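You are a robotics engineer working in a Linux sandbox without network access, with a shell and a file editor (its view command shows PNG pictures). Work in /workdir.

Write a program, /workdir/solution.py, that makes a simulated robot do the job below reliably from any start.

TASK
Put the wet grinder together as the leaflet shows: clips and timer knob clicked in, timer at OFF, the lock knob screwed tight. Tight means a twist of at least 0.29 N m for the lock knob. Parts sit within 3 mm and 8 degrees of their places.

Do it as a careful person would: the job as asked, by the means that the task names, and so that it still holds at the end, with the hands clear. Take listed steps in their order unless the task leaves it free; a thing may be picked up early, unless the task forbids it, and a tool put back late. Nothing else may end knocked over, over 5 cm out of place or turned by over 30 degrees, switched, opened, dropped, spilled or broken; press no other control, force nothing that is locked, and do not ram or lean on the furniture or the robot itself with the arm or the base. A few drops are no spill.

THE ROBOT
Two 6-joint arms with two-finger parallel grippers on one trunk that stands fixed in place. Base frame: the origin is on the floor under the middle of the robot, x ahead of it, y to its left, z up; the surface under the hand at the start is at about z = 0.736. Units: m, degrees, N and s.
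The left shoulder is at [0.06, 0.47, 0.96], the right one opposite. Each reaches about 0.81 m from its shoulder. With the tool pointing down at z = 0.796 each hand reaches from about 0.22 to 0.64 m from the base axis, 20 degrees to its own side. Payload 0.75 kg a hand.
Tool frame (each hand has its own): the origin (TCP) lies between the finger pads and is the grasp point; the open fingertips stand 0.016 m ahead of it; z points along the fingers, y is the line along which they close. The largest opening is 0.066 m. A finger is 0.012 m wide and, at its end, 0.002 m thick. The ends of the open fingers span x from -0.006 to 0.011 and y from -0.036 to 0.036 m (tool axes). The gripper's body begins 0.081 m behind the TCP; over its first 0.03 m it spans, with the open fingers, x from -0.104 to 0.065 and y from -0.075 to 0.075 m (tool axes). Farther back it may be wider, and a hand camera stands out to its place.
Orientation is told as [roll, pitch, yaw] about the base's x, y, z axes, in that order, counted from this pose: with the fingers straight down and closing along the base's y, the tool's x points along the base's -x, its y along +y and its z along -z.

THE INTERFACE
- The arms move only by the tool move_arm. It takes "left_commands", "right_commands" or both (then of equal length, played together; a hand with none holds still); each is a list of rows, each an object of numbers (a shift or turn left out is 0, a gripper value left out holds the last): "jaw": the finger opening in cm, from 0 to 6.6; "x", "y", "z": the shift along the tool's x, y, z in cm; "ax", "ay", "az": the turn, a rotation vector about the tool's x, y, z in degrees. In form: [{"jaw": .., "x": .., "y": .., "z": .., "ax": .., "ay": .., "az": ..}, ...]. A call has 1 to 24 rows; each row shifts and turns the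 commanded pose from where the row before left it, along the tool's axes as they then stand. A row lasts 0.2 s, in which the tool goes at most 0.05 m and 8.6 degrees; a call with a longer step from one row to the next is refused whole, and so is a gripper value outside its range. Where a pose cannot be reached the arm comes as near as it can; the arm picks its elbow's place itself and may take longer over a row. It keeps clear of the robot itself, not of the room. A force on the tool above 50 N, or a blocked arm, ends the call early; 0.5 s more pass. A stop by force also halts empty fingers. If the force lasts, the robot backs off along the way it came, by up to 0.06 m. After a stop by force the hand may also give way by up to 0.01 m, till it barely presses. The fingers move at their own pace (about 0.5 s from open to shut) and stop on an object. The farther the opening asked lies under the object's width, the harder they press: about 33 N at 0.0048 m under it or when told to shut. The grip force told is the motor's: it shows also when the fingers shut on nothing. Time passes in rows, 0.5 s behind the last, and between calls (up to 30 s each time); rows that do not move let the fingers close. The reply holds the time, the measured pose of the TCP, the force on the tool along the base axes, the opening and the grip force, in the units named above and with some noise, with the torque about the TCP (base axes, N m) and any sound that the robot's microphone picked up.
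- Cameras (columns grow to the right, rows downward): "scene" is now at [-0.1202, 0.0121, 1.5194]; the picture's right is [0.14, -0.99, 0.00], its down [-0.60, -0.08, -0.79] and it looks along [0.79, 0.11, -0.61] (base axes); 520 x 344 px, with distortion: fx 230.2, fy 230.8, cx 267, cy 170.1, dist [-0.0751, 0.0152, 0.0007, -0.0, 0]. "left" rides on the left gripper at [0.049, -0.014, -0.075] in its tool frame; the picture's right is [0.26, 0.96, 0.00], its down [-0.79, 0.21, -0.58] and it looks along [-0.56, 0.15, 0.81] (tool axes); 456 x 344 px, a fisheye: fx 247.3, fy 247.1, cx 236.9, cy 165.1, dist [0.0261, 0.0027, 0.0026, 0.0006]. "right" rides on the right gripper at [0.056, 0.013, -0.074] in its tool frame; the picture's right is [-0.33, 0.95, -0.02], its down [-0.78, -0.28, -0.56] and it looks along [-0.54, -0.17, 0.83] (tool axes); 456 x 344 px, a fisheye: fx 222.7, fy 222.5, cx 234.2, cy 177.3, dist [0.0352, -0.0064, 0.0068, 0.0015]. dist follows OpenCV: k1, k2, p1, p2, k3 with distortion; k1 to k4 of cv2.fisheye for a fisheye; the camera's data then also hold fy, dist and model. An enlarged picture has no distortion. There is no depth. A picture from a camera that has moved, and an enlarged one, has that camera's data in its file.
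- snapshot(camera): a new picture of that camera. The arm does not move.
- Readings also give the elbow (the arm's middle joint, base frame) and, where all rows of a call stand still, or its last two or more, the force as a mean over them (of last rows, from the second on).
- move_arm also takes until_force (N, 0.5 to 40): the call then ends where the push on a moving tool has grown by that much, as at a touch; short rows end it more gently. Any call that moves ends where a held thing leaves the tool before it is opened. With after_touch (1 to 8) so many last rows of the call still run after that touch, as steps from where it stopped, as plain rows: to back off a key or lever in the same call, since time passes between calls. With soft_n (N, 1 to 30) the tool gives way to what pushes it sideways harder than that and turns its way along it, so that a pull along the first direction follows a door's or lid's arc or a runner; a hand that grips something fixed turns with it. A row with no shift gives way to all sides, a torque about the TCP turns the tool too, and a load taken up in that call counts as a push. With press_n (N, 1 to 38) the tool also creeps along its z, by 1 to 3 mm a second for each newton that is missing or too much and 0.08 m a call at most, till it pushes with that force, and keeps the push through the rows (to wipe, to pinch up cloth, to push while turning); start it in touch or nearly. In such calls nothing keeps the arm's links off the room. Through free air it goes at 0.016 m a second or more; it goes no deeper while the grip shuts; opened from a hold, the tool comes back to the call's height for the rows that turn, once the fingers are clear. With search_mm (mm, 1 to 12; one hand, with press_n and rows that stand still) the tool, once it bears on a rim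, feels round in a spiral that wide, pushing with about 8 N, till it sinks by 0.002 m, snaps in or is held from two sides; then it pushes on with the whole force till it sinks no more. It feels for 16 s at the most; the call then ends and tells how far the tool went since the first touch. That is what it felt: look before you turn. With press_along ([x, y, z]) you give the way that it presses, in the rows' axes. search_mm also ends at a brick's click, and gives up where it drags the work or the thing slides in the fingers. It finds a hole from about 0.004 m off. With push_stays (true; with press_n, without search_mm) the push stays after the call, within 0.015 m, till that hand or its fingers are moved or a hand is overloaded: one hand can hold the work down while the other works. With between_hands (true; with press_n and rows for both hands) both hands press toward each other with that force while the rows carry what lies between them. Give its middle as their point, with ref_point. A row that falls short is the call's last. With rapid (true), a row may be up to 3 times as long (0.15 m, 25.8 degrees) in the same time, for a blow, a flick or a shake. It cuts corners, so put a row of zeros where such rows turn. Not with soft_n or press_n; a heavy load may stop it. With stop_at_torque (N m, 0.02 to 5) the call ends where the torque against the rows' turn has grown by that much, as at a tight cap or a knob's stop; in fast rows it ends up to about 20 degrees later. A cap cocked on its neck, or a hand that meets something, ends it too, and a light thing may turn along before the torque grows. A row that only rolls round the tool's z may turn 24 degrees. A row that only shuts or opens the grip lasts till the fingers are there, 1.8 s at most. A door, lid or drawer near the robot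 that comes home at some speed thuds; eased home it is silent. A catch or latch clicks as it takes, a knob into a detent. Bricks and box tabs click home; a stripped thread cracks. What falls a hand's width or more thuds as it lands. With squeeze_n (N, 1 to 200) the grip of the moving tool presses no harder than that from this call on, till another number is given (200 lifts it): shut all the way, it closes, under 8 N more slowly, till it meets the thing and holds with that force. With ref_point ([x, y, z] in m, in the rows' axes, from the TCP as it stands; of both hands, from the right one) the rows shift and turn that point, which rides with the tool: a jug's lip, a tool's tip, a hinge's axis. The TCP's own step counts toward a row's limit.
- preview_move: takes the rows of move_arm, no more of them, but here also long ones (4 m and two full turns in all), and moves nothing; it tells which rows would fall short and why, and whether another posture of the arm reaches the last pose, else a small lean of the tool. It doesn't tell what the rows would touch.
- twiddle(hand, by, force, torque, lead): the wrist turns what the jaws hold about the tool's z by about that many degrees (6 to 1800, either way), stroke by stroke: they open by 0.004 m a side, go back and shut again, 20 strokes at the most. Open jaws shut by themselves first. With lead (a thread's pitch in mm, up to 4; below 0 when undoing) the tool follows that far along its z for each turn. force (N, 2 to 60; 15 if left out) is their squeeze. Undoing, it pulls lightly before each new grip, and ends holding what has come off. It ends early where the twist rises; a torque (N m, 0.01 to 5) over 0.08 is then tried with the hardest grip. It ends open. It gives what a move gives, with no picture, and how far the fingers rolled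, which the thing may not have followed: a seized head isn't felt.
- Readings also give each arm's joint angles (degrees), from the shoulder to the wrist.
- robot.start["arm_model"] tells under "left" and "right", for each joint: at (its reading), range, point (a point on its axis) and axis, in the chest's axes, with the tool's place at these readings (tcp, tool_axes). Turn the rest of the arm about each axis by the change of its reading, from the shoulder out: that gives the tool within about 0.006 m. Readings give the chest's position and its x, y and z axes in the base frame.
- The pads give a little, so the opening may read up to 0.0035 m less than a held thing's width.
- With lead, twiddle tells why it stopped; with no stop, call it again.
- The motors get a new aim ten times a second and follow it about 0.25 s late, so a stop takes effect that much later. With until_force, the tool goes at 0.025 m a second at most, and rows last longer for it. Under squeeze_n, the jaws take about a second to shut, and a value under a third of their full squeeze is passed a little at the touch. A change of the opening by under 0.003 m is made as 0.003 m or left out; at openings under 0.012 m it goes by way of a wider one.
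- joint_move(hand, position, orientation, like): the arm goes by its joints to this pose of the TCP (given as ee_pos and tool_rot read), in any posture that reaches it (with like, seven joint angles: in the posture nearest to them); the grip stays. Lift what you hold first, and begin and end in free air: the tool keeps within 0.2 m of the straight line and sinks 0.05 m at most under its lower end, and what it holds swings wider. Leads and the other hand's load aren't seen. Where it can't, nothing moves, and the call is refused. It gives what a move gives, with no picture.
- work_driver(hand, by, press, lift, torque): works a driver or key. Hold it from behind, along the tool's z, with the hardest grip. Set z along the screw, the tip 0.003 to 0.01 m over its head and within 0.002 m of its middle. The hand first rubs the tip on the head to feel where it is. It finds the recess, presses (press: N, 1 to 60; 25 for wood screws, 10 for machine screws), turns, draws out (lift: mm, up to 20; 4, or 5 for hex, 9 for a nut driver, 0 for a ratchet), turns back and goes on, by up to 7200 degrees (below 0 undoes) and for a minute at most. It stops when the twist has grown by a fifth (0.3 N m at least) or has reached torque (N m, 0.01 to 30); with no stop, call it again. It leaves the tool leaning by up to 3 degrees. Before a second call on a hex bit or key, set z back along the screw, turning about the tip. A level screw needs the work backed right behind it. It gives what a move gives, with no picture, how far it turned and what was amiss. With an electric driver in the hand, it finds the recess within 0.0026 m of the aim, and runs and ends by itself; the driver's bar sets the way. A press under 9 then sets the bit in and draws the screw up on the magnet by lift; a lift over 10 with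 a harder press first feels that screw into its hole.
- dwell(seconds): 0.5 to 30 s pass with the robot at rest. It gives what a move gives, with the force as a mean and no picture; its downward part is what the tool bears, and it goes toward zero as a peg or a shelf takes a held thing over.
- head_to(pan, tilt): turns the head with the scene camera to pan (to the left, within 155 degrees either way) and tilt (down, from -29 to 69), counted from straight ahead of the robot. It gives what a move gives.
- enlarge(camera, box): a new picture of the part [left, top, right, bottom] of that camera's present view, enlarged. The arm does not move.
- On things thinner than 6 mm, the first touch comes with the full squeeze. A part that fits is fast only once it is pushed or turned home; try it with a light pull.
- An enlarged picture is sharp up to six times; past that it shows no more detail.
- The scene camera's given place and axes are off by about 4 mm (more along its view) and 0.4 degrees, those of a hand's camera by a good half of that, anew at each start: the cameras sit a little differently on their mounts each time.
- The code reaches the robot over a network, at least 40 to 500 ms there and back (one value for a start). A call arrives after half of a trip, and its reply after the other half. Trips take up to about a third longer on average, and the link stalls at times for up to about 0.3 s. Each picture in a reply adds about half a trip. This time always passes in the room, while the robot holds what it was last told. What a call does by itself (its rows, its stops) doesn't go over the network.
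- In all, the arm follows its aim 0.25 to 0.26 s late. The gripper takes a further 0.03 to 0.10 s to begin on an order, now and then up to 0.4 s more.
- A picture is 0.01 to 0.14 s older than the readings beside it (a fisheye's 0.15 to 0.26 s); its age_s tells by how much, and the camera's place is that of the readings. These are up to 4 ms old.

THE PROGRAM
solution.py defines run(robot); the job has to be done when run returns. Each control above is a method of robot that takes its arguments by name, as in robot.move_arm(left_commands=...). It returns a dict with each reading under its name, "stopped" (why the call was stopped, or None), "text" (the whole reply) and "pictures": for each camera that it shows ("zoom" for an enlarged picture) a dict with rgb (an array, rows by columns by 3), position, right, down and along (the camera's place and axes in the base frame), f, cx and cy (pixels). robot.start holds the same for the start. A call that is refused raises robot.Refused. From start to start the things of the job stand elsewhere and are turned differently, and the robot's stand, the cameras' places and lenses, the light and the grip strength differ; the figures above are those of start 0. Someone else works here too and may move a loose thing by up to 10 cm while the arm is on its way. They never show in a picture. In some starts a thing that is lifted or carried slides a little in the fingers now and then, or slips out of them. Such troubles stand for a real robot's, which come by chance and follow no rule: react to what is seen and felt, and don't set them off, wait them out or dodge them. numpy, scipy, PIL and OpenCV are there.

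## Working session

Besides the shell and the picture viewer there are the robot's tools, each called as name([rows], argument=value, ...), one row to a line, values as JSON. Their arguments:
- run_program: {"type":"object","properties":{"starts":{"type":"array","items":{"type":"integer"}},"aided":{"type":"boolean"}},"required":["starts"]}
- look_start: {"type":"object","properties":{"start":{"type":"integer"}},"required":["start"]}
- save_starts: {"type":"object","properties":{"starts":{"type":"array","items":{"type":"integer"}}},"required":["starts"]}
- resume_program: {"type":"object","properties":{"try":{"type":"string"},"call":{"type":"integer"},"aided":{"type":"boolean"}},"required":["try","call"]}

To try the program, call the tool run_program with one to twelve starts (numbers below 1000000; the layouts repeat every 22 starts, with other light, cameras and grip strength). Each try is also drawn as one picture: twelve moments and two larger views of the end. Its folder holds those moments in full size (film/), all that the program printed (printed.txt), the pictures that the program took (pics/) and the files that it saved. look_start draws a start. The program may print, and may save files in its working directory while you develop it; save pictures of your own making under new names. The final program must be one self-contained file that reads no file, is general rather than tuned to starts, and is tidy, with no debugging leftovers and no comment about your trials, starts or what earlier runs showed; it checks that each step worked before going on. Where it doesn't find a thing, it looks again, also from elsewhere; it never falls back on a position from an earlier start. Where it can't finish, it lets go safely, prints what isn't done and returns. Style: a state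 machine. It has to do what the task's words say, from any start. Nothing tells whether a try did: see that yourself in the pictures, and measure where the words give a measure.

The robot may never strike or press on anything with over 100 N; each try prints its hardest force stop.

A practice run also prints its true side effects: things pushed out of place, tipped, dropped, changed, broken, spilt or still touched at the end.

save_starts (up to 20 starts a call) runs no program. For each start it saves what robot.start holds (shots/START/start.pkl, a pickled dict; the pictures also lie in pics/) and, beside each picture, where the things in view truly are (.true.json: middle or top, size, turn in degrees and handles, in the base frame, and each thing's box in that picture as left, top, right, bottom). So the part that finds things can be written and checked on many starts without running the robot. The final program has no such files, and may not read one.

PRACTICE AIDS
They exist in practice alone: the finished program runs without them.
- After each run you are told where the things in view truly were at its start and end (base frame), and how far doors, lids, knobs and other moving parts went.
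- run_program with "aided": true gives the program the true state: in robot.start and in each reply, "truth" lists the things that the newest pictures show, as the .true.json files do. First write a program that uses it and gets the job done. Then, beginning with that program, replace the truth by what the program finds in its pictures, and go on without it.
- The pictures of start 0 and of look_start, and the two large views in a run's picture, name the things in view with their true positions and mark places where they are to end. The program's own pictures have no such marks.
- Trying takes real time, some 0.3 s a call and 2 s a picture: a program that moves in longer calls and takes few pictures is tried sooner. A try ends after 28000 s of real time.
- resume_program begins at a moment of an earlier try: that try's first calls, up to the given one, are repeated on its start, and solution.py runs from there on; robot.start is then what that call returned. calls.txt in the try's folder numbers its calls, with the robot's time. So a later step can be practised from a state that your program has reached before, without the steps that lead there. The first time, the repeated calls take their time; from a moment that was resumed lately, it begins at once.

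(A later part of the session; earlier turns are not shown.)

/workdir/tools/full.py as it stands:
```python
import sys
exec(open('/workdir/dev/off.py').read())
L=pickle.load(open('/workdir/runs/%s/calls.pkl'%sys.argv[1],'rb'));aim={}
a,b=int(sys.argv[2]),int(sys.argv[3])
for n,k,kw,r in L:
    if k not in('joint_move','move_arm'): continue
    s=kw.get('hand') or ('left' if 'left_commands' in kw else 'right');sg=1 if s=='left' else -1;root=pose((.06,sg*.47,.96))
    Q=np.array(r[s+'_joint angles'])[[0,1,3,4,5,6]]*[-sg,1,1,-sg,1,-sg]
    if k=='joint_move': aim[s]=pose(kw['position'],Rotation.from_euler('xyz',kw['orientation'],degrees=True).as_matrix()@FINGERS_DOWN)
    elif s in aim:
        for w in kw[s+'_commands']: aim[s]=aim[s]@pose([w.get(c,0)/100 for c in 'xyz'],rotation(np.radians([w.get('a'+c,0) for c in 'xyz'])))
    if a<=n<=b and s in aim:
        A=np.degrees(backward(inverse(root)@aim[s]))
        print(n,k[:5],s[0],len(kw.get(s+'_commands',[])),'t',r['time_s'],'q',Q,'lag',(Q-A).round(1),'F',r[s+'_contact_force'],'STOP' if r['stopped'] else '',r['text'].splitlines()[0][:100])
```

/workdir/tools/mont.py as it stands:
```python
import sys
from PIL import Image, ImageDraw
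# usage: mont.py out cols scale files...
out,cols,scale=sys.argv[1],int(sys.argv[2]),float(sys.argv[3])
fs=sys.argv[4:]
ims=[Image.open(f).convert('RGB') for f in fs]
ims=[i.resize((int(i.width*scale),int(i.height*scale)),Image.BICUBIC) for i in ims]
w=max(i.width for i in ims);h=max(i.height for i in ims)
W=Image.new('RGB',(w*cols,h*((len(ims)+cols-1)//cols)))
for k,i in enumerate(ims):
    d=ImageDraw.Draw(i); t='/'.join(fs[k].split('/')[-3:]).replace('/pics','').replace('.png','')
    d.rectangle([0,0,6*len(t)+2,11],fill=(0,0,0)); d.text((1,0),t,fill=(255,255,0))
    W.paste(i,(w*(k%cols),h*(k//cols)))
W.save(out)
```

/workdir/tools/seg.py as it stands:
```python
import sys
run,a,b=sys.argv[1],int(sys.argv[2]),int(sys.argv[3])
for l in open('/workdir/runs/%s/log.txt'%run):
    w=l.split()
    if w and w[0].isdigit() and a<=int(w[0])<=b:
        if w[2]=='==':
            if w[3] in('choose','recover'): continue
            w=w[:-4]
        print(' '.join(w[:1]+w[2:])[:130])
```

run_program(starts=[177,183,186,189,194,195,196])

```text
start 177: the program ran to its end; ended at 1574 s after 722 calls; force stops 3, the hardest at 50 N; side effects: none; picture: runs/083_start177/film.png
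truly, at the start (base frame, m): grinder motor base middle [0.552, 0.001, 0.847], turned 101.0 degrees; drive coupling middle [0.389, -0.302, 0.754], turned -85.0 degrees; grinder drum middle [0.405, 0.322, 0.793], turned 167.0 degrees; seal collar middle [0.489, -0.312, 0.753], turned 4.0 degrees; roller cradle middle [0.688, -0.251, 0.78], turned -126.0 degrees; roller stone middle [0.552, -0.254, 0.776], turned -76.0 degrees; batter wiper middle [0.709, -0.368, 0.769], turned 136.0 degrees; roller stone middle [0.573, -0.351, 0.775], turned 104.0 degrees; batter wiper middle [0.587, -0.411, 0.769], turned 87.0 degrees; pressure sleeve middle [0.528, 0.381, 0.758], turned -163.0 degrees; thrust washer middle [0.439, -0.411, 0.752], turned 4.0 degrees; drum cover middle [0.682, 0.271, 0.761], turned 150.0 degrees; axle clip middle [0.443, -0.353, 0.753], turned -46.0 degrees; axle clip middle [0.545, -0.443, 0.753], turned 51.0 degrees; lock knob middle [0.438, -0.49, 0.762], turned 125.0 degrees; timer knob middle [0.508, -0.374, 0.76], turned 121.0 degrees
truly, at the end (base frame, m): grinder motor base middle [0.473, -0.015, 0.847], turned 102.0 degrees; grinder drum middle [0.452, -0.019, 0.877], turned 75.0 degrees; seal collar middle [0.452, -0.02, 0.886], turned 104.0 degrees; roller cradle middle [0.451, -0.02, 0.885], turned -80.0 degrees; roller stone middle [0.443, 0.026, 0.874], turned -80.0 degrees; batter wiper middle [0.513, -0.008, 0.882], turned -80.0 degrees; roller stone middle [0.459, -0.065, 0.873], turned -81.0 degrees; batter wiper middle [0.389, -0.031, 0.882], turned 100.0 degrees; pressure sleeve middle [0.452, -0.02, 0.927], turned -161.0 degrees; thrust washer middle [0.452, -0.019, 0.941], turned 14.0 degrees; drum cover middle [0.452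, -0.02, 0.928], turned 122.0 degrees; axle clip middle [0.464, -0.092, 0.892], turned 99.0 degrees; axle clip middle [0.439, 0.053, 0.892], turned -80.0 degrees; lock knob middle [0.452, -0.019, 0.96], turned 59.0 degrees; timer knob middle [0.558, 0.068, 0.835], turned 105.0 degrees
the washer is not where it was
The grinder is put together.
left: []

start 183: the program ran to its end; ended at 1149 s after 579 calls; force stops 1, the hardest at 50 N; side effects: none; picture: runs/083_start183/film.png
truly, at the start (base frame, m): grinder motor base middle [0.574, 0.039, 0.842], turned 86.0 degrees; drive coupling middle [0.418, -0.191, 0.752], turned 61.0 degrees; grinder drum middle [0.397, 0.275, 0.79], turned 10.0 degrees; seal collar middle [0.416, -0.269, 0.751], turned 128.0 degrees; roller cradle middle [0.681, -0.268, 0.777], turned -81.0 degrees; roller stone middle [0.569, -0.224, 0.774], turned 89.0 degrees; batter wiper middle [0.676, -0.412, 0.767], turned 173.0 degrees; roller stone middle [0.555, -0.31, 0.773], turned 82.0 degrees; batter wiper middle [0.481, -0.332, 0.767], turned 49.0 degrees; pressure sleeve middle [0.529, 0.416, 0.756], turned -174.0 degrees; thrust washer middle [0.389, -0.3, 0.751], turned -71.0 degrees; drum cover middle [0.629, 0.339, 0.759], turned -143.0 degrees; axle clip middle [0.485, -0.211, 0.758], turned 34.0 degrees; axle clip middle [0.454, -0.224, 0.751], turned 52.0 degrees; lock knob middle [0.401, -0.381, 0.76], turned 76.0 degrees; timer knob middle [0.447, -0.352, 0.758], turned -13.0 degrees
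truly, at the end (base frame, m): grinder motor base middle [0.443, -0.011, 0.842], turned 85.0 degrees; grinder drum middle [0.423, -0.01, 0.87], turned -10.0 degrees; seal collar middle [0.423, -0.009, 0.878], turned -166.0 degrees; roller cradle middle [0.423, -0.01, 0.878], turned -94.0 degrees; roller stone middle [0.425, 0.032, 0.867], turned 86.0 degrees; batter wiper middle [0.483, -0.014, 0.875], turned -95.0 degrees; roller stone middle [0.419, -0.052, 0.867], turned 86.0 degrees; batter wiper middle [0.363, -0.005, 0.875], turned 85.0 degrees; pressure sleeve middle [0.423, -0.009, 0.918], turned 111.0 degrees; thrust washer middle [0.423, -0.009, 0.931], turned -96.0 degrees; drum cover middle [0.424, -0.01, 0.918], turned 172.0 degrees; axle clip middle [0.418, -0.08, 0.884], turned 83.0 degrees; axle clip middle [0.428, 0.061, 0.884], turned -96.0 degrees; lock knob middle [0.423, -0.009, 0.949], turned -66.0 degrees; timer knob middle [0.543, 0.043, 0.83], turned 88.0 degrees; parts board middle [0.522, 0.323, 0.742], turned -76.0 degrees
The grinder is put together.
left: []

start 186: the program ran to its end; ended at 1133 s after 489 calls; force stops 0; side effects: none; picture: runs/083_start186/film.png
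truly, at the start (base frame, m): grinder motor base middle [0.532, -0.067, 0.852], turned -90.0 degrees; drive coupling middle [0.289, -0.261, 0.758], turned -79.0 degrees; grinder drum middle [0.417, 0.165, 0.796], turned -160.0 degrees; seal collar middle [0.399, -0.34, 0.757], turned -58.0 degrees; roller cradle middle [0.587, -0.307, 0.784], turned -89.0 degrees; roller stone middle [0.476, -0.287, 0.78], turned 92.0 degrees; batter wiper middle [0.575, -0.447, 0.773], turned -107.0 degrees; roller stone middle [0.48, -0.366, 0.78], turned 87.0 degrees; batter wiper middle [0.453, -0.462, 0.773], turned -15.0 degrees; pressure sleeve middle [0.542, 0.299, 0.761], turned -18.0 degrees; thrust washer middle [0.336, -0.428, 0.756], turned 48.0 degrees; drum cover middle [0.742, 0.2, 0.764], turned 23.0 degrees; axle clip middle [0.419, -0.266, 0.757], turned 96.0 degrees; axle clip middle [0.312, -0.387, 0.757], turned 136.0 degrees; lock knob middle [0.28, -0.474, 0.756], turned 120.0 degrees; timer knob middle [0.382, -0.433, 0.764], turned 40.0 degrees
truly, at the end (base frame, m): grinder motor base middle [0.36, -0.058, 0.852], turned -89.0 degrees; grinder drum middle [0.381, -0.057, 0.882], turned 168.0 degrees; seal collar middle [0.382, -0.057, 0.891], turned -8.0 degrees; roller cradle middle [0.382, -0.057, 0.891], turned -91.0 degrees; roller stone middle [0.383, -0.012, 0.879], turned 89.0 degrees; batter wiper middle [0.445, -0.059, 0.888], turned -91.0 degrees; roller stone middle [0.381, -0.101, 0.879], turned 89.0 degrees; batter wiper middle [0.318, -0.056, 0.888], turned 89.0 degrees; pressure sleeve middle [0.382, -0.057, 0.933], turned -25.0 degrees; thrust washer middle [0.381, -0.058, 0.947], turned 19.0 degrees; drum cover middle [0.381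, -0.056, 0.933], turned -62.0 degrees; axle clip middle [0.384, 0.017, 0.898], turned -91.0 degrees; axle clip middle [0.38, -0.132, 0.898], turned 88.0 degrees; lock knob middle [0.382, -0.057, 0.966], turned -169.0 degrees; timer knob middle [0.26, -0.125, 0.84], turned -87.0 degrees; parts board middle [0.48, -0.389, 0.749], turned -88.0 degrees
The grinder is put together.
left: []

start 189: the program ran to its end; ended at 1306 s after 630 calls; force stops 0; side effects: none; picture: runs/083_start189/film.png
truly, at the start (base frame, m): grinder motor base middle [0.513, -0.013, 0.857], turned 84.0 degrees; drive coupling middle [0.365, -0.192, 0.763], turned 116.0 degrees; grinder drum middle [0.37, 0.324, 0.802], turned 8.0 degrees; seal collar middle [0.474, -0.402, 0.762], turned -3.0 degrees; roller cradle middle [0.643, -0.262, 0.789], turned 54.0 degrees; roller stone middle [0.517, -0.218, 0.785], turned 88.0 degrees; batter wiper middle [0.625, -0.384, 0.778], turned -178.0 degrees; roller stone middle [0.514, -0.328, 0.785], turned 80.0 degrees; batter wiper middle [0.536, -0.394, 0.778], turned -137.0 degrees; pressure sleeve middle [0.56, 0.352, 0.767], turned 65.0 degrees; thrust washer middle [0.377, -0.308, 0.761], turned -108.0 degrees; drum cover middle [0.68, 0.264, 0.77], turned -109.0 degrees; axle clip middle [0.451, -0.227, 0.762], turned -119.0 degrees; axle clip middle [0.455, -0.281, 0.762], turned 116.0 degrees; lock knob middle [0.293, -0.371, 0.762], turned 75.0 degrees; timer knob middle [0.428, -0.351, 0.769], turned -34.0 degrees
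truly, at the end (base frame, m): grinder motor base middle [0.423, -0.028, 0.857], turned 86.0 degrees; grinder drum middle [0.401, -0.027, 0.887], turned -60.0 degrees; seal collar middle [0.401, -0.026, 0.895], turned 38.0 degrees; roller cradle middle [0.402, -0.026, 0.895], turned 85.0 degrees; roller stone middle [0.398, -0.071, 0.883], turned -95.0 degrees; batter wiper middle [0.339, -0.021, 0.892], turned 85.0 degrees; roller stone middle [0.405, 0.018, 0.883], turned 85.0 degrees; batter wiper middle [0.464, -0.032, 0.892], turned -96.0 degrees; pressure sleeve middle [0.401, -0.027, 0.937], turned 19.0 degrees; thrust washer middle [0.401, -0.027, 0.951], turned -53.0 degrees; drum cover middle [0.402, -0.027, 0.937], turned -144.0 degrees; axle clip middle [0.409, 0.047, 0.902], turned -97.0 degrees; axle clip middle [0.395, -0.1, 0.902], turned 87.0 degrees; lock knob middle [0.401, -0.026, 0.969], turned -115.0 degrees; timer knob middle [0.528, 0.028, 0.845], turned 87.0 degrees; parts board middle [0.516, -0.317, 0.754], turned -92.0 degrees
the right arm was stopped: stopped in row 4 (right hand): the held thing left the tool; the commanded pose is now the measured one
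the stone has slipped out of the fingers
the clip is not where it was
the right arm was stopped: stopped in row 4 (right hand): the held thing left the tool; the commanded pose is now the measured one
The grinder is put together.
left: []

start 194: the program ran to its end; ended at 1067 s after 545 calls; force stops 0; side effects: none; picture: runs/083_start194/film.png
truly, at the start (base frame, m): grinder motor base middle [0.554, -0.011, 0.86], turned -105.0 degrees; drive coupling middle [0.382, -0.214, 0.766], turned -161.0 degrees; grinder drum middle [0.476, 0.286, 0.806], turned -35.0 degrees; seal collar middle [0.316, -0.255, 0.755], turned -128.0 degrees; roller cradle middle [0.608, -0.27, 0.792], turned 73.0 degrees; roller stone middle [0.508, -0.219, 0.788], turned 86.0 degrees; batter wiper middle [0.642, -0.418, 0.781], turned -69.0 degrees; roller stone middle [0.501, -0.314, 0.788], turned 86.0 degrees; batter wiper middle [0.497, -0.401, 0.781], turned 47.0 degrees; thrust washer middle [0.37, -0.298, 0.764], turned -117.0 degrees; drum cover middle [0.759, 0.244, 0.773], turned -173.0 degrees; axle clip middle [0.444, -0.214, 0.772], turned 116.0 degrees; axle clip middle [0.446, -0.263, 0.772], turned 25.0 degrees; lock knob middle [0.284, -0.374, 0.764], turned 177.0 degrees; timer knob middle [0.411, -0.361, 0.772], turned 165.0 degrees; parts board middle [0.503, -0.309, 0.757], turned -94.0 degrees
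truly, at the end (base frame, m): grinder motor base middle [0.413, -0.007, 0.86], turned -105.0 degrees; grinder drum middle [0.434, -0.012, 0.89], turned -64.0 degrees; seal collar middle [0.433, -0.012, 0.899], turned 116.0 degrees; roller cradle middle [0.433, -0.013, 0.899], turned 76.0 degrees; roller stone middle [0.444, 0.033, 0.887], turned 76.0 degrees; batter wiper middle [0.372, 0.003, 0.895], turned 76.0 degrees; roller stone middle [0.423, -0.058, 0.887], turned 76.0 degrees; batter wiper middle [0.495, -0.028, 0.895], turned -104.0 degrees; pressure sleeve middle [0.433, -0.012, 0.941], turned 45.0 degrees; thrust washer middle [0.433, -0.012, 0.955], turned -142.0 degrees; drum cover middle [0.434, -0.013, 0.941], turned 97.0 degrees; axle clip middle [0.451, 0.06, 0.906], turned 76.0 degrees; axle clip middle [0.416, -0.085, 0.906], turned 75.0 degrees; lock knob middle [0.434, -0.012, 0.974], turned 71.0 degrees; timer knob middle [0.298, -0.044, 0.848], turned -103.0 degrees; parts board middle [0.503, -0.309, 0.757], turned -94.0 degrees
the left arm was stopped: stopped in row 14 (left hand): the arm was blocked; the commanded pose is now the measured one
the fingers did not get hold of the collar
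The grinder is put together.
left: []

start 195: the program ran to its end; ended at 1214 s after 645 calls; force stops 0; side effects: none; picture: runs/083_start195/film.png
truly, at the start (base frame, m): grinder motor base middle [0.506, -0.103, 0.853], turned -87.0 degrees; drive coupling middle [0.364, -0.299, 0.758], turned 175.0 degrees; grinder drum middle [0.359, 0.182, 0.796], turned -161.0 degrees; seal collar middle [0.374, -0.379, 0.757], turned -159.0 degrees; roller cradle middle [0.634, -0.344, 0.785], turned -111.0 degrees; roller stone middle [0.516, -0.313, 0.781], turned 95.0 degrees; batter wiper middle [0.678, -0.485, 0.774], turned 170.0 degrees; roller stone middle [0.524, -0.407, 0.781], turned 98.0 degrees; batter wiper middle [0.547, -0.522, 0.774], turned 178.0 degrees; thrust washer middle [0.39, -0.476, 0.756], turned 140.0 degrees; drum cover middle [0.699, 0.192, 0.764], turned 58.0 degrees; axle clip middle [0.436, -0.302, 0.757], turned 174.0 degrees; axle clip middle [0.421, -0.338, 0.757], turned -38.0 degrees; lock knob middle [0.405, -0.542, 0.766], turned -99.0 degrees; timer knob middle [0.445, -0.475, 0.764], turned 1.0 degrees; parts board middle [0.526, -0.411, 0.749], turned -85.0 degrees
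truly, at the end (base frame, m): grinder motor base middle [0.361, -0.09, 0.853], turned -89.0 degrees; grinder drum middle [0.382, -0.09, 0.883], turned 110.0 degrees; roller cradle middle [0.383, -0.09, 0.891], turned -89.0 degrees; roller stone middle [0.384, -0.135, 0.88], turned -89.0 degrees; batter wiper middle [0.455, -0.081, 0.907], turned 8.0 degrees; roller stone middle [0.382, -0.044, 0.88], turned -89.0 degrees; batter wiper middle [0.319, -0.091, 0.888], turned 91.0 degrees; pressure sleeve middle [0.382, -0.09, 0.934], turned -128.0 degrees; thrust washer middle [0.382, -0.09, 0.948], turned -138.0 degrees; drum cover middle [0.379, -0.094, 0.94], turned -48.0 degrees; axle clip middle [0.381, -0.015, 0.899], turned -89.0 degrees; axle clip middle [0.384, -0.165, 0.899], turned 89.0 degrees; lock knob middle [0.383, -0.09, 0.967], turned 16.0 degrees; timer knob middle [0.26, -0.158, 0.84], turned -90.0 degrees; parts board middle [0.522, -0.417, 0.749], turned -84.0 degrees
the left arm was stopped: stopped in row 11 (left hand): the arm was blocked; the commanded pose is now the measured one
the right arm was stopped: stopped (right hand): the held thing left the tool; the commanded pose is now the measured one
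the wiper has slipped out of the fingers
The grinder is put together.
left: []

start 196: the program ran to its end; ended at 1252 s after 625 calls; force stops 0; side effects: none; picture: runs/083_start196/film.png
truly, at the start (base frame, m): grinder motor base middle [0.566, -0.02, 0.843], turned -78.0 degrees; drive coupling middle [0.417, -0.205, 0.753], turned -47.0 degrees; grinder drum middle [0.388, 0.289, 0.792], turned 112.0 degrees; seal collar middle [0.405, -0.272, 0.752], turned 162.0 degrees; roller cradle middle [0.689, -0.275, 0.778], turned -69.0 degrees; roller stone middle [0.573, -0.208, 0.774], turned 97.0 degrees; batter wiper middle [0.716, -0.414, 0.768], turned -175.0 degrees; roller stone middle [0.578, -0.325, 0.774], turned 92.0 degrees; batter wiper middle [0.612, -0.418, 0.768], turned -153.0 degrees; pressure sleeve middle [0.551, 0.395, 0.758], turned -71.0 degrees; thrust washer middle [0.447, -0.341, 0.752], turned -125.0 degrees; drum cover middle [0.749, 0.274, 0.761], turned -33.0 degrees; axle clip middle [0.501, -0.235, 0.752], turned -176.0 degrees; axle clip middle [0.488, -0.307, 0.759], turned 91.0 degrees; lock knob middle [0.415, -0.433, 0.761], turned -52.0 degrees; timer knob middle [0.508, -0.365, 0.759], turned -103.0 degrees
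truly, at the end (base frame, m): grinder motor base middle [0.449, 0.008, 0.843], turned -73.0 degrees; grinder drum middle [0.469, 0.014, 0.872], turned 51.0 degrees; roller cradle middle [0.468, 0.014, 0.88], turned -74.0 degrees; roller stone middle [0.48, -0.029, 0.868], turned -74.0 degrees; batter wiper middle [0.526, 0.03, 0.877], turned -74.0 degrees; roller stone middle [0.457, 0.054, 0.868], turned 106.0 degrees; batter wiper middle [0.41, -0.003, 0.877], turned 106.0 degrees; pressure sleeve middle [0.468, 0.014, 0.92], turned -125.0 degrees; thrust washer middle [0.468, 0.014, 0.933], turned -168.0 degrees; drum cover middle [0.469, 0.013, 0.92], turned -135.0 degrees; axle clip middle [0.488, -0.055, 0.886], turned 106.0 degrees; axle clip middle [0.449, 0.082, 0.886], turned -74.0 degrees; lock knob middle [0.468, 0.014, 0.951], turned -18.0 degrees; timer knob middle [0.375, -0.08, 0.831], turned -73.0 degrees
The grinder is put together.
left: []
```

```bash
cd /workdir && grep -h " thread " runs/083*/log.txt | cut -c1-170; grep -n "TROUBLE" runs/083*/log.txt | cut -c1-150; n=$(grep "wiper has slipped" runs/083_start195/log.txt | cut -d' ' -f1); python tools/seg.py 083_start195 $((n-22)) $((n+30)) | cut -c1-170
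```

```text
499 1080s thread [-0.293, -0.118, 0.236] [-0.0, 0.5, 6.5, -0.3, -1.2, 4.0] [-19.9, -28.5, -17.2] [54.5, 45.5, 36.0, -15.2, 85.4, 42.5]
389 739s thread [-0.344, 0.085, 0.175] [0.4, 0.1, 6.8, 0.5, -1.3, -1.6] [1.3, -0.1, -1.3] [56.5, 48.1, 32.7, -12.8, 90.4, 48.6]
335 754s thread [-0.057, -0.018, 0.12] [-0.2, -0.5, 5.7, -0.9, 0.7, 0.2] [-18.2, -21.7, -18.4] [51.9, 33.4, 54.5, 0.2, 90.7, 168.6]
467 940s thread [-0.163, 0.139, 0.108] [0.3, -0.2, 5.9, 0.3, -0.6, 4.8] [-17.5, -27.1, -18.0] [55.7, 43.3, 37.0, -8.9, 95.1, 66.2]
379 726s thread [-0.262, 0.008, -0.01] [-0.6, 0.2, 5.8, -0.7, 1.1, 5.0] [-17.8, -30.7, -17.4] [57.4, 42.5, 39.3, -17.7, 83.3, 44.2]
439 814s thread [-0.288, -0.064, 0.291] [0.7, 0.7, 4.4, -0.0, 0.3, -0.1] [-10.2, -14.3, -25.7] [50.0, 29.2, 62.8, -1.9, 87.9, 87.0]
433 861s thread [-0.294, -0.032, 0.212] [-0.2, 0.3, 7.9, -0.4, 0.7, -4.6] [6.8, 9.2, -9.8] [55.6, 46.1, 38.6, -18.3, 74.1, 45.1]
runs/083_start177/log.txt:478:466 1004s TROUBLE the washer is not where it was
runs/083_start189/log.txt:169:163 347s TROUBLE the right arm was stopped: stopped in row 4 (right hand): the held thing left the tool; the commanded p
runs/083_start189/log.txt:171:163 347s TROUBLE the stone has slipped out of the fingers
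runs/083_start189/log.txt:212:193 416s TROUBLE the clip is not where it was
runs/083_start189/log.txt:308:291 601s TROUBLE the right arm was stopped: stopped in row 4 (right hand): the held thing left the tool; the commanded p
runs/083_start194/log.txt:79:90 166s TROUBLE the left arm was stopped: stopped in row 14 (left hand): the arm was blocked; the commanded pose is now t
runs/083_start194/log.txt:109:115 200s TROUBLE the fingers did not get hold of the collar
runs/083_start195/log.txt:83:87 163s TROUBLE the left arm was stopped: stopped in row 11 (left hand): the arm was blocked; the commanded pose is now t
runs/083_start195/log.txt:411:377 701s TROUBLE the right arm was stopped: stopped (right hand): the held thing left the tool; the commanded pose is no
runs/083_start195/log.txt:413:377 701s TROUBLE the wiper has slipped out of the fingers
356 look 1 wipe:0.77/267
358 at grip [0.028, 0.839, 0.42]
359 width 15.9 16.7
360 == carry wiper
361 == align wiper
362 look 8 base:0.26/67 crad:0.79/348 wipe:0.74/234
362 held [164.0]
362 align [-2.5, -0.2, -37.3, 0.2, 0.9, -0.1] [-0.9, -0.1, -0.7, -0.2, -0.3, -0.7]
364 look 8 base:0.32/67 crad:0.68/361 clip:0.29/40 wipe:0.76/231
364 held [168.3]
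364 align [-2.7, -3.6, -22.5, -0.5, 3.9, 0.1] [-0.7, -0.1, -0.7, 1.2, 1.3, -1.5]
367 look 8 base:0.32/64 crad:0.62/350 clip:0.27/40 wipe:0.76/230
367 held [169.5]
367 align [-3.2, -2.0, -22.7, -1.8, 3.7, -0.5] [-0.6, -0.1, -0.7, 1.8, 1.5, -2.0]
370 look 8 base:0.36/64 crad:0.61/351 clip:0.26/40 wipe:0.76/230
370 held [169.6]
370 align [-3.2, -2.1, -23.0, -1.6, 3.5, -0.8] [-0.6, -0.2, -0.7, 2.2, 1.6, -2.4]
377 TROUBLE the right arm was stopped: stopped (right hand): the held thing left the tool; the commanded pose is now the measured 
377 TROUBLE the wiper has slipped out of the fingers
382 look 8 base:0.82/174 crad:0.47/236 ston:0.39/95
382 == find wiper
383 look 8 base:0.84/173 crad:0.56/234
385 look 1 wipe:0.41/134
385 in seat wiper 0.414 0.787 -0.001
385 == tick_off wiper
385 plan sleeve left 0.9 30.0 False 0.0
385 == pick sleeve
387 look 2 slee:0.78/110
390 at grip [2.4, -0.6, 2.3]
391 width 20.2 21.6
392 == carry sleeve
394 == align sleeve
395 look 11 base:0.41/63 crad:0.66/195 ston:0.26/40 wipe:0.13/166 slee:0.68/104
395 look 11 base:0.41/63 crad:0.66/195 ston:0.26/40 wipe:0.13/167 slee:0.74/99
395 look 11 base:0.45/46 crad:0.66/195 ston:0.27/38 wipe:0.13/166 slee:0.24/97
395 look 11 base:0.41/63 crad:0.66/195 ston:0.26/40 wipe:0.13/166 slee:0.70/104
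395 held [109.4, 61.1, 23.1, 91.0]
395 align [1.3, 1.5, -2.0, -1.5, 0.6, 0.3] [-0.215, 0.336, -0.084, -0.223, 0.823, 0.438]
399 == insert sleeve
400 insert 0 [0.2, 0.8, -5.3] [2.7, -3.0, 8.1]
401 insert 0 [1.4, -1.1, 0.0] [8.3, -15.3, 15.5]
401 == release sleeve
405 look 11 base:0.30/52 crad:0.62/320 ston:0.39/89 wipe:0.16/158 slee:0.65/76 wash:0.17/17 time:0.00/24
405 seated sleeve True [0.653, -0.165, -0.016, 0.11, -0.308, 0.136]
405 == tick_off sleeve
405 plan washer right 0.107 0.075 False 0.0
405 == pick washer
```

```bash
cd /workdir && python tools/seg.py 083_start195 335 356 | cut -c1-150;python tools/full.py 083_start195 360 378 | cut -c1-170; python tools/mont.py /tmp/m.png 2 1.0 runs/083_start195/v362.jpg runs/083_start195/v370.jpg runs/083_start195/v385.jpg runs/083_start195/v405.jpg
```

```text
336 look 4 wipe:0.80/302
339 at grip [1.3, -0.2, 0.1]
340 width 19.8 20.6
341 == carry wiper
343 == align wiper
344 look 12 base:0.61/158 crad:0.72/303 ston:0.30/82 wipe:0.69/242
344 held [156.6]
344 align [2.1, -1.7, -40.6, -1.6, -0.1, -0.4] [0.4, -0.0, -0.3, -0.9, -0.3, 0.0]
346 look 10 base:0.66/104 crad:0.61/437 ston:0.39/129 wipe:0.70/241
346 held [156.1]
346 align [-0.397, 0.587, -0.689, -0.018, 0.494, -0.353] [0.296, 0.007, -0.41, -0.788, -0.742, -0.109]
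346 == insert wiper
347 insert 0 [-0.5, -1.2, -5.1] [0.9, 1.8, 5.8]
348 insert 0 [1.0, -0.3, -0.8] [6.3, 8.2, 15.9]
348 == release wiper
349 look 9 base:0.55/109 crad:0.48/414 ston:0.28/80 wipe:0.67/238 wash:0.21/15
349 held [146.7]
353 look 11 base:0.55/142 crad:0.58/577 wipe:0.64/266
353 seated wiper True [-1.1, 0.1, 0.1, -0.2, -0.3, 0.1]
353 == tick_off wiper
353 plan wiper right 2.8 30.4 False 0.0
353 == pick wiper
356 look 1 wipe:0.77/267
360 move_ r 4 t 679.0 q [  2.5  43.   72.2 -10.3  36.5  15.7] lag [ 0.1  3.1  0.7  0.3 -0.2 -0.4] F [1.6, 0.5, -9.7]  time_s: 679.0
361 move_ r 24 t 684.8 q [ 37.5  21.8  78.4  23.2  63.1 -61.2] lag [-0.2  0.3 -0.1 -0.4  0.2  0. ] F [0.9, -0.6, 6.1]  time_s: 684.8
363 move_ r 5 t 687.5 q [ 37.2  21.7  82.2  26.1  57.7 -64.9] lag [ 0.1 -1.5 -1.2  0.5  0.3 -0.6] F [5.5, 4.2, 23.6]  time_s: 687.5
365 joint r 0 t 689.1 q [ 37.3  21.7  82.3  26.3  57.6 -65.2] lag [ 0.2  1.3  0.3  0.1 -0.2 -0.4] F [3.9, 4.6, 1.5]  time_s: 689.1
366 move_ r 3 t 690.3 q [ 36.2  21.9  82.4  28.8  58.4 -67.3] lag [ 0.  -2.  -0.7  0.4 -0.9 -1.3] F [-4.4, -1.7, 16.9]  time_s: 690.3
368 joint r 0 t 691.9 q [ 36.2  22.   82.3  28.8  58.6 -67.4] lag [ 0.1  1.4  0.1 -0.   0.1 -0.3] F [-2.3, 0.2, -0.8]  time_s: 691.9
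369 move_ r 3 t 693.1 q [ 36.   22.3  81.7  29.1  59.5 -67.4] lag [ 0.1 -2.  -0.5  0.1 -0.7 -1.5] F [-10.5, -8.0, 13.9]  time_s: 693.1
371 joint r 0 t 695.0 q [ 36.   22.4  81.7  29.3  59.5 -67.4] lag [ 0.1  1.3  0.1  0.2 -0.1 -0.3] F [7.3, 6.2, 3.7]  time_s: 695.0
372 move_ r 3 t 696.2 q [ 35.7  22.4  81.7  29.8  59.9 -67.5] lag [-0.  -2.3 -0.9  0.5 -1.  -1.8] F [-2.2, -1.5, 20.1]  time_s: 696.2
373 joint r 0 t 697.1 q [ 35.7  22.4  81.7  29.8  59.9 -67.5] lag [ 0.1  1.1  0.   0.  -0.2 -0.3] F [6.8, 4.1, 3.9]  time_s: 697.1
374 move_ r 3 t 698.3 q [ 35.7  22.4  81.7  29.9  60.  -67.5] lag [-0.3 -2.5 -0.9  0.9 -1.  -1.9] F [3.8, 2.0, 22.1]  time_s: 698.3
375 joint r 0 t 699.2 q [ 35.7  22.4  81.7  29.9  60.  -67.5] lag [ 0.1  1.  -0.   0.1 -0.1 -0.4] F [8.3, 6.2, 5.6]  time_s: 699.2
376 move_ r 3 t 700.6 q [ 36.2  22.8  82.1  29.6  60.5 -67.5] lag [ 0.1 -2.2 -0.6  0.7 -0.5 -2.1] F [-2.5, 1.0, 16.7]  time_s: 700.6
377 joint r 0 t 701.4 q [ 36.2  25.   82.7  28.9  61.  -66. ] lag [ 0.1  3.2  0.6 -0.6  0.3  1.1] F [4.6, 1.7, 0.7] STOP time_s: 701.4
378 move_ r 1 t 702.4 q [ 36.2  25.   82.7  29.2  61.  -66. ] lag [ 0.1  3.2  0.6 -0.3  0.3  1.1] F [-1.3, -0.1, -2.4]  time_s: 702.4
```

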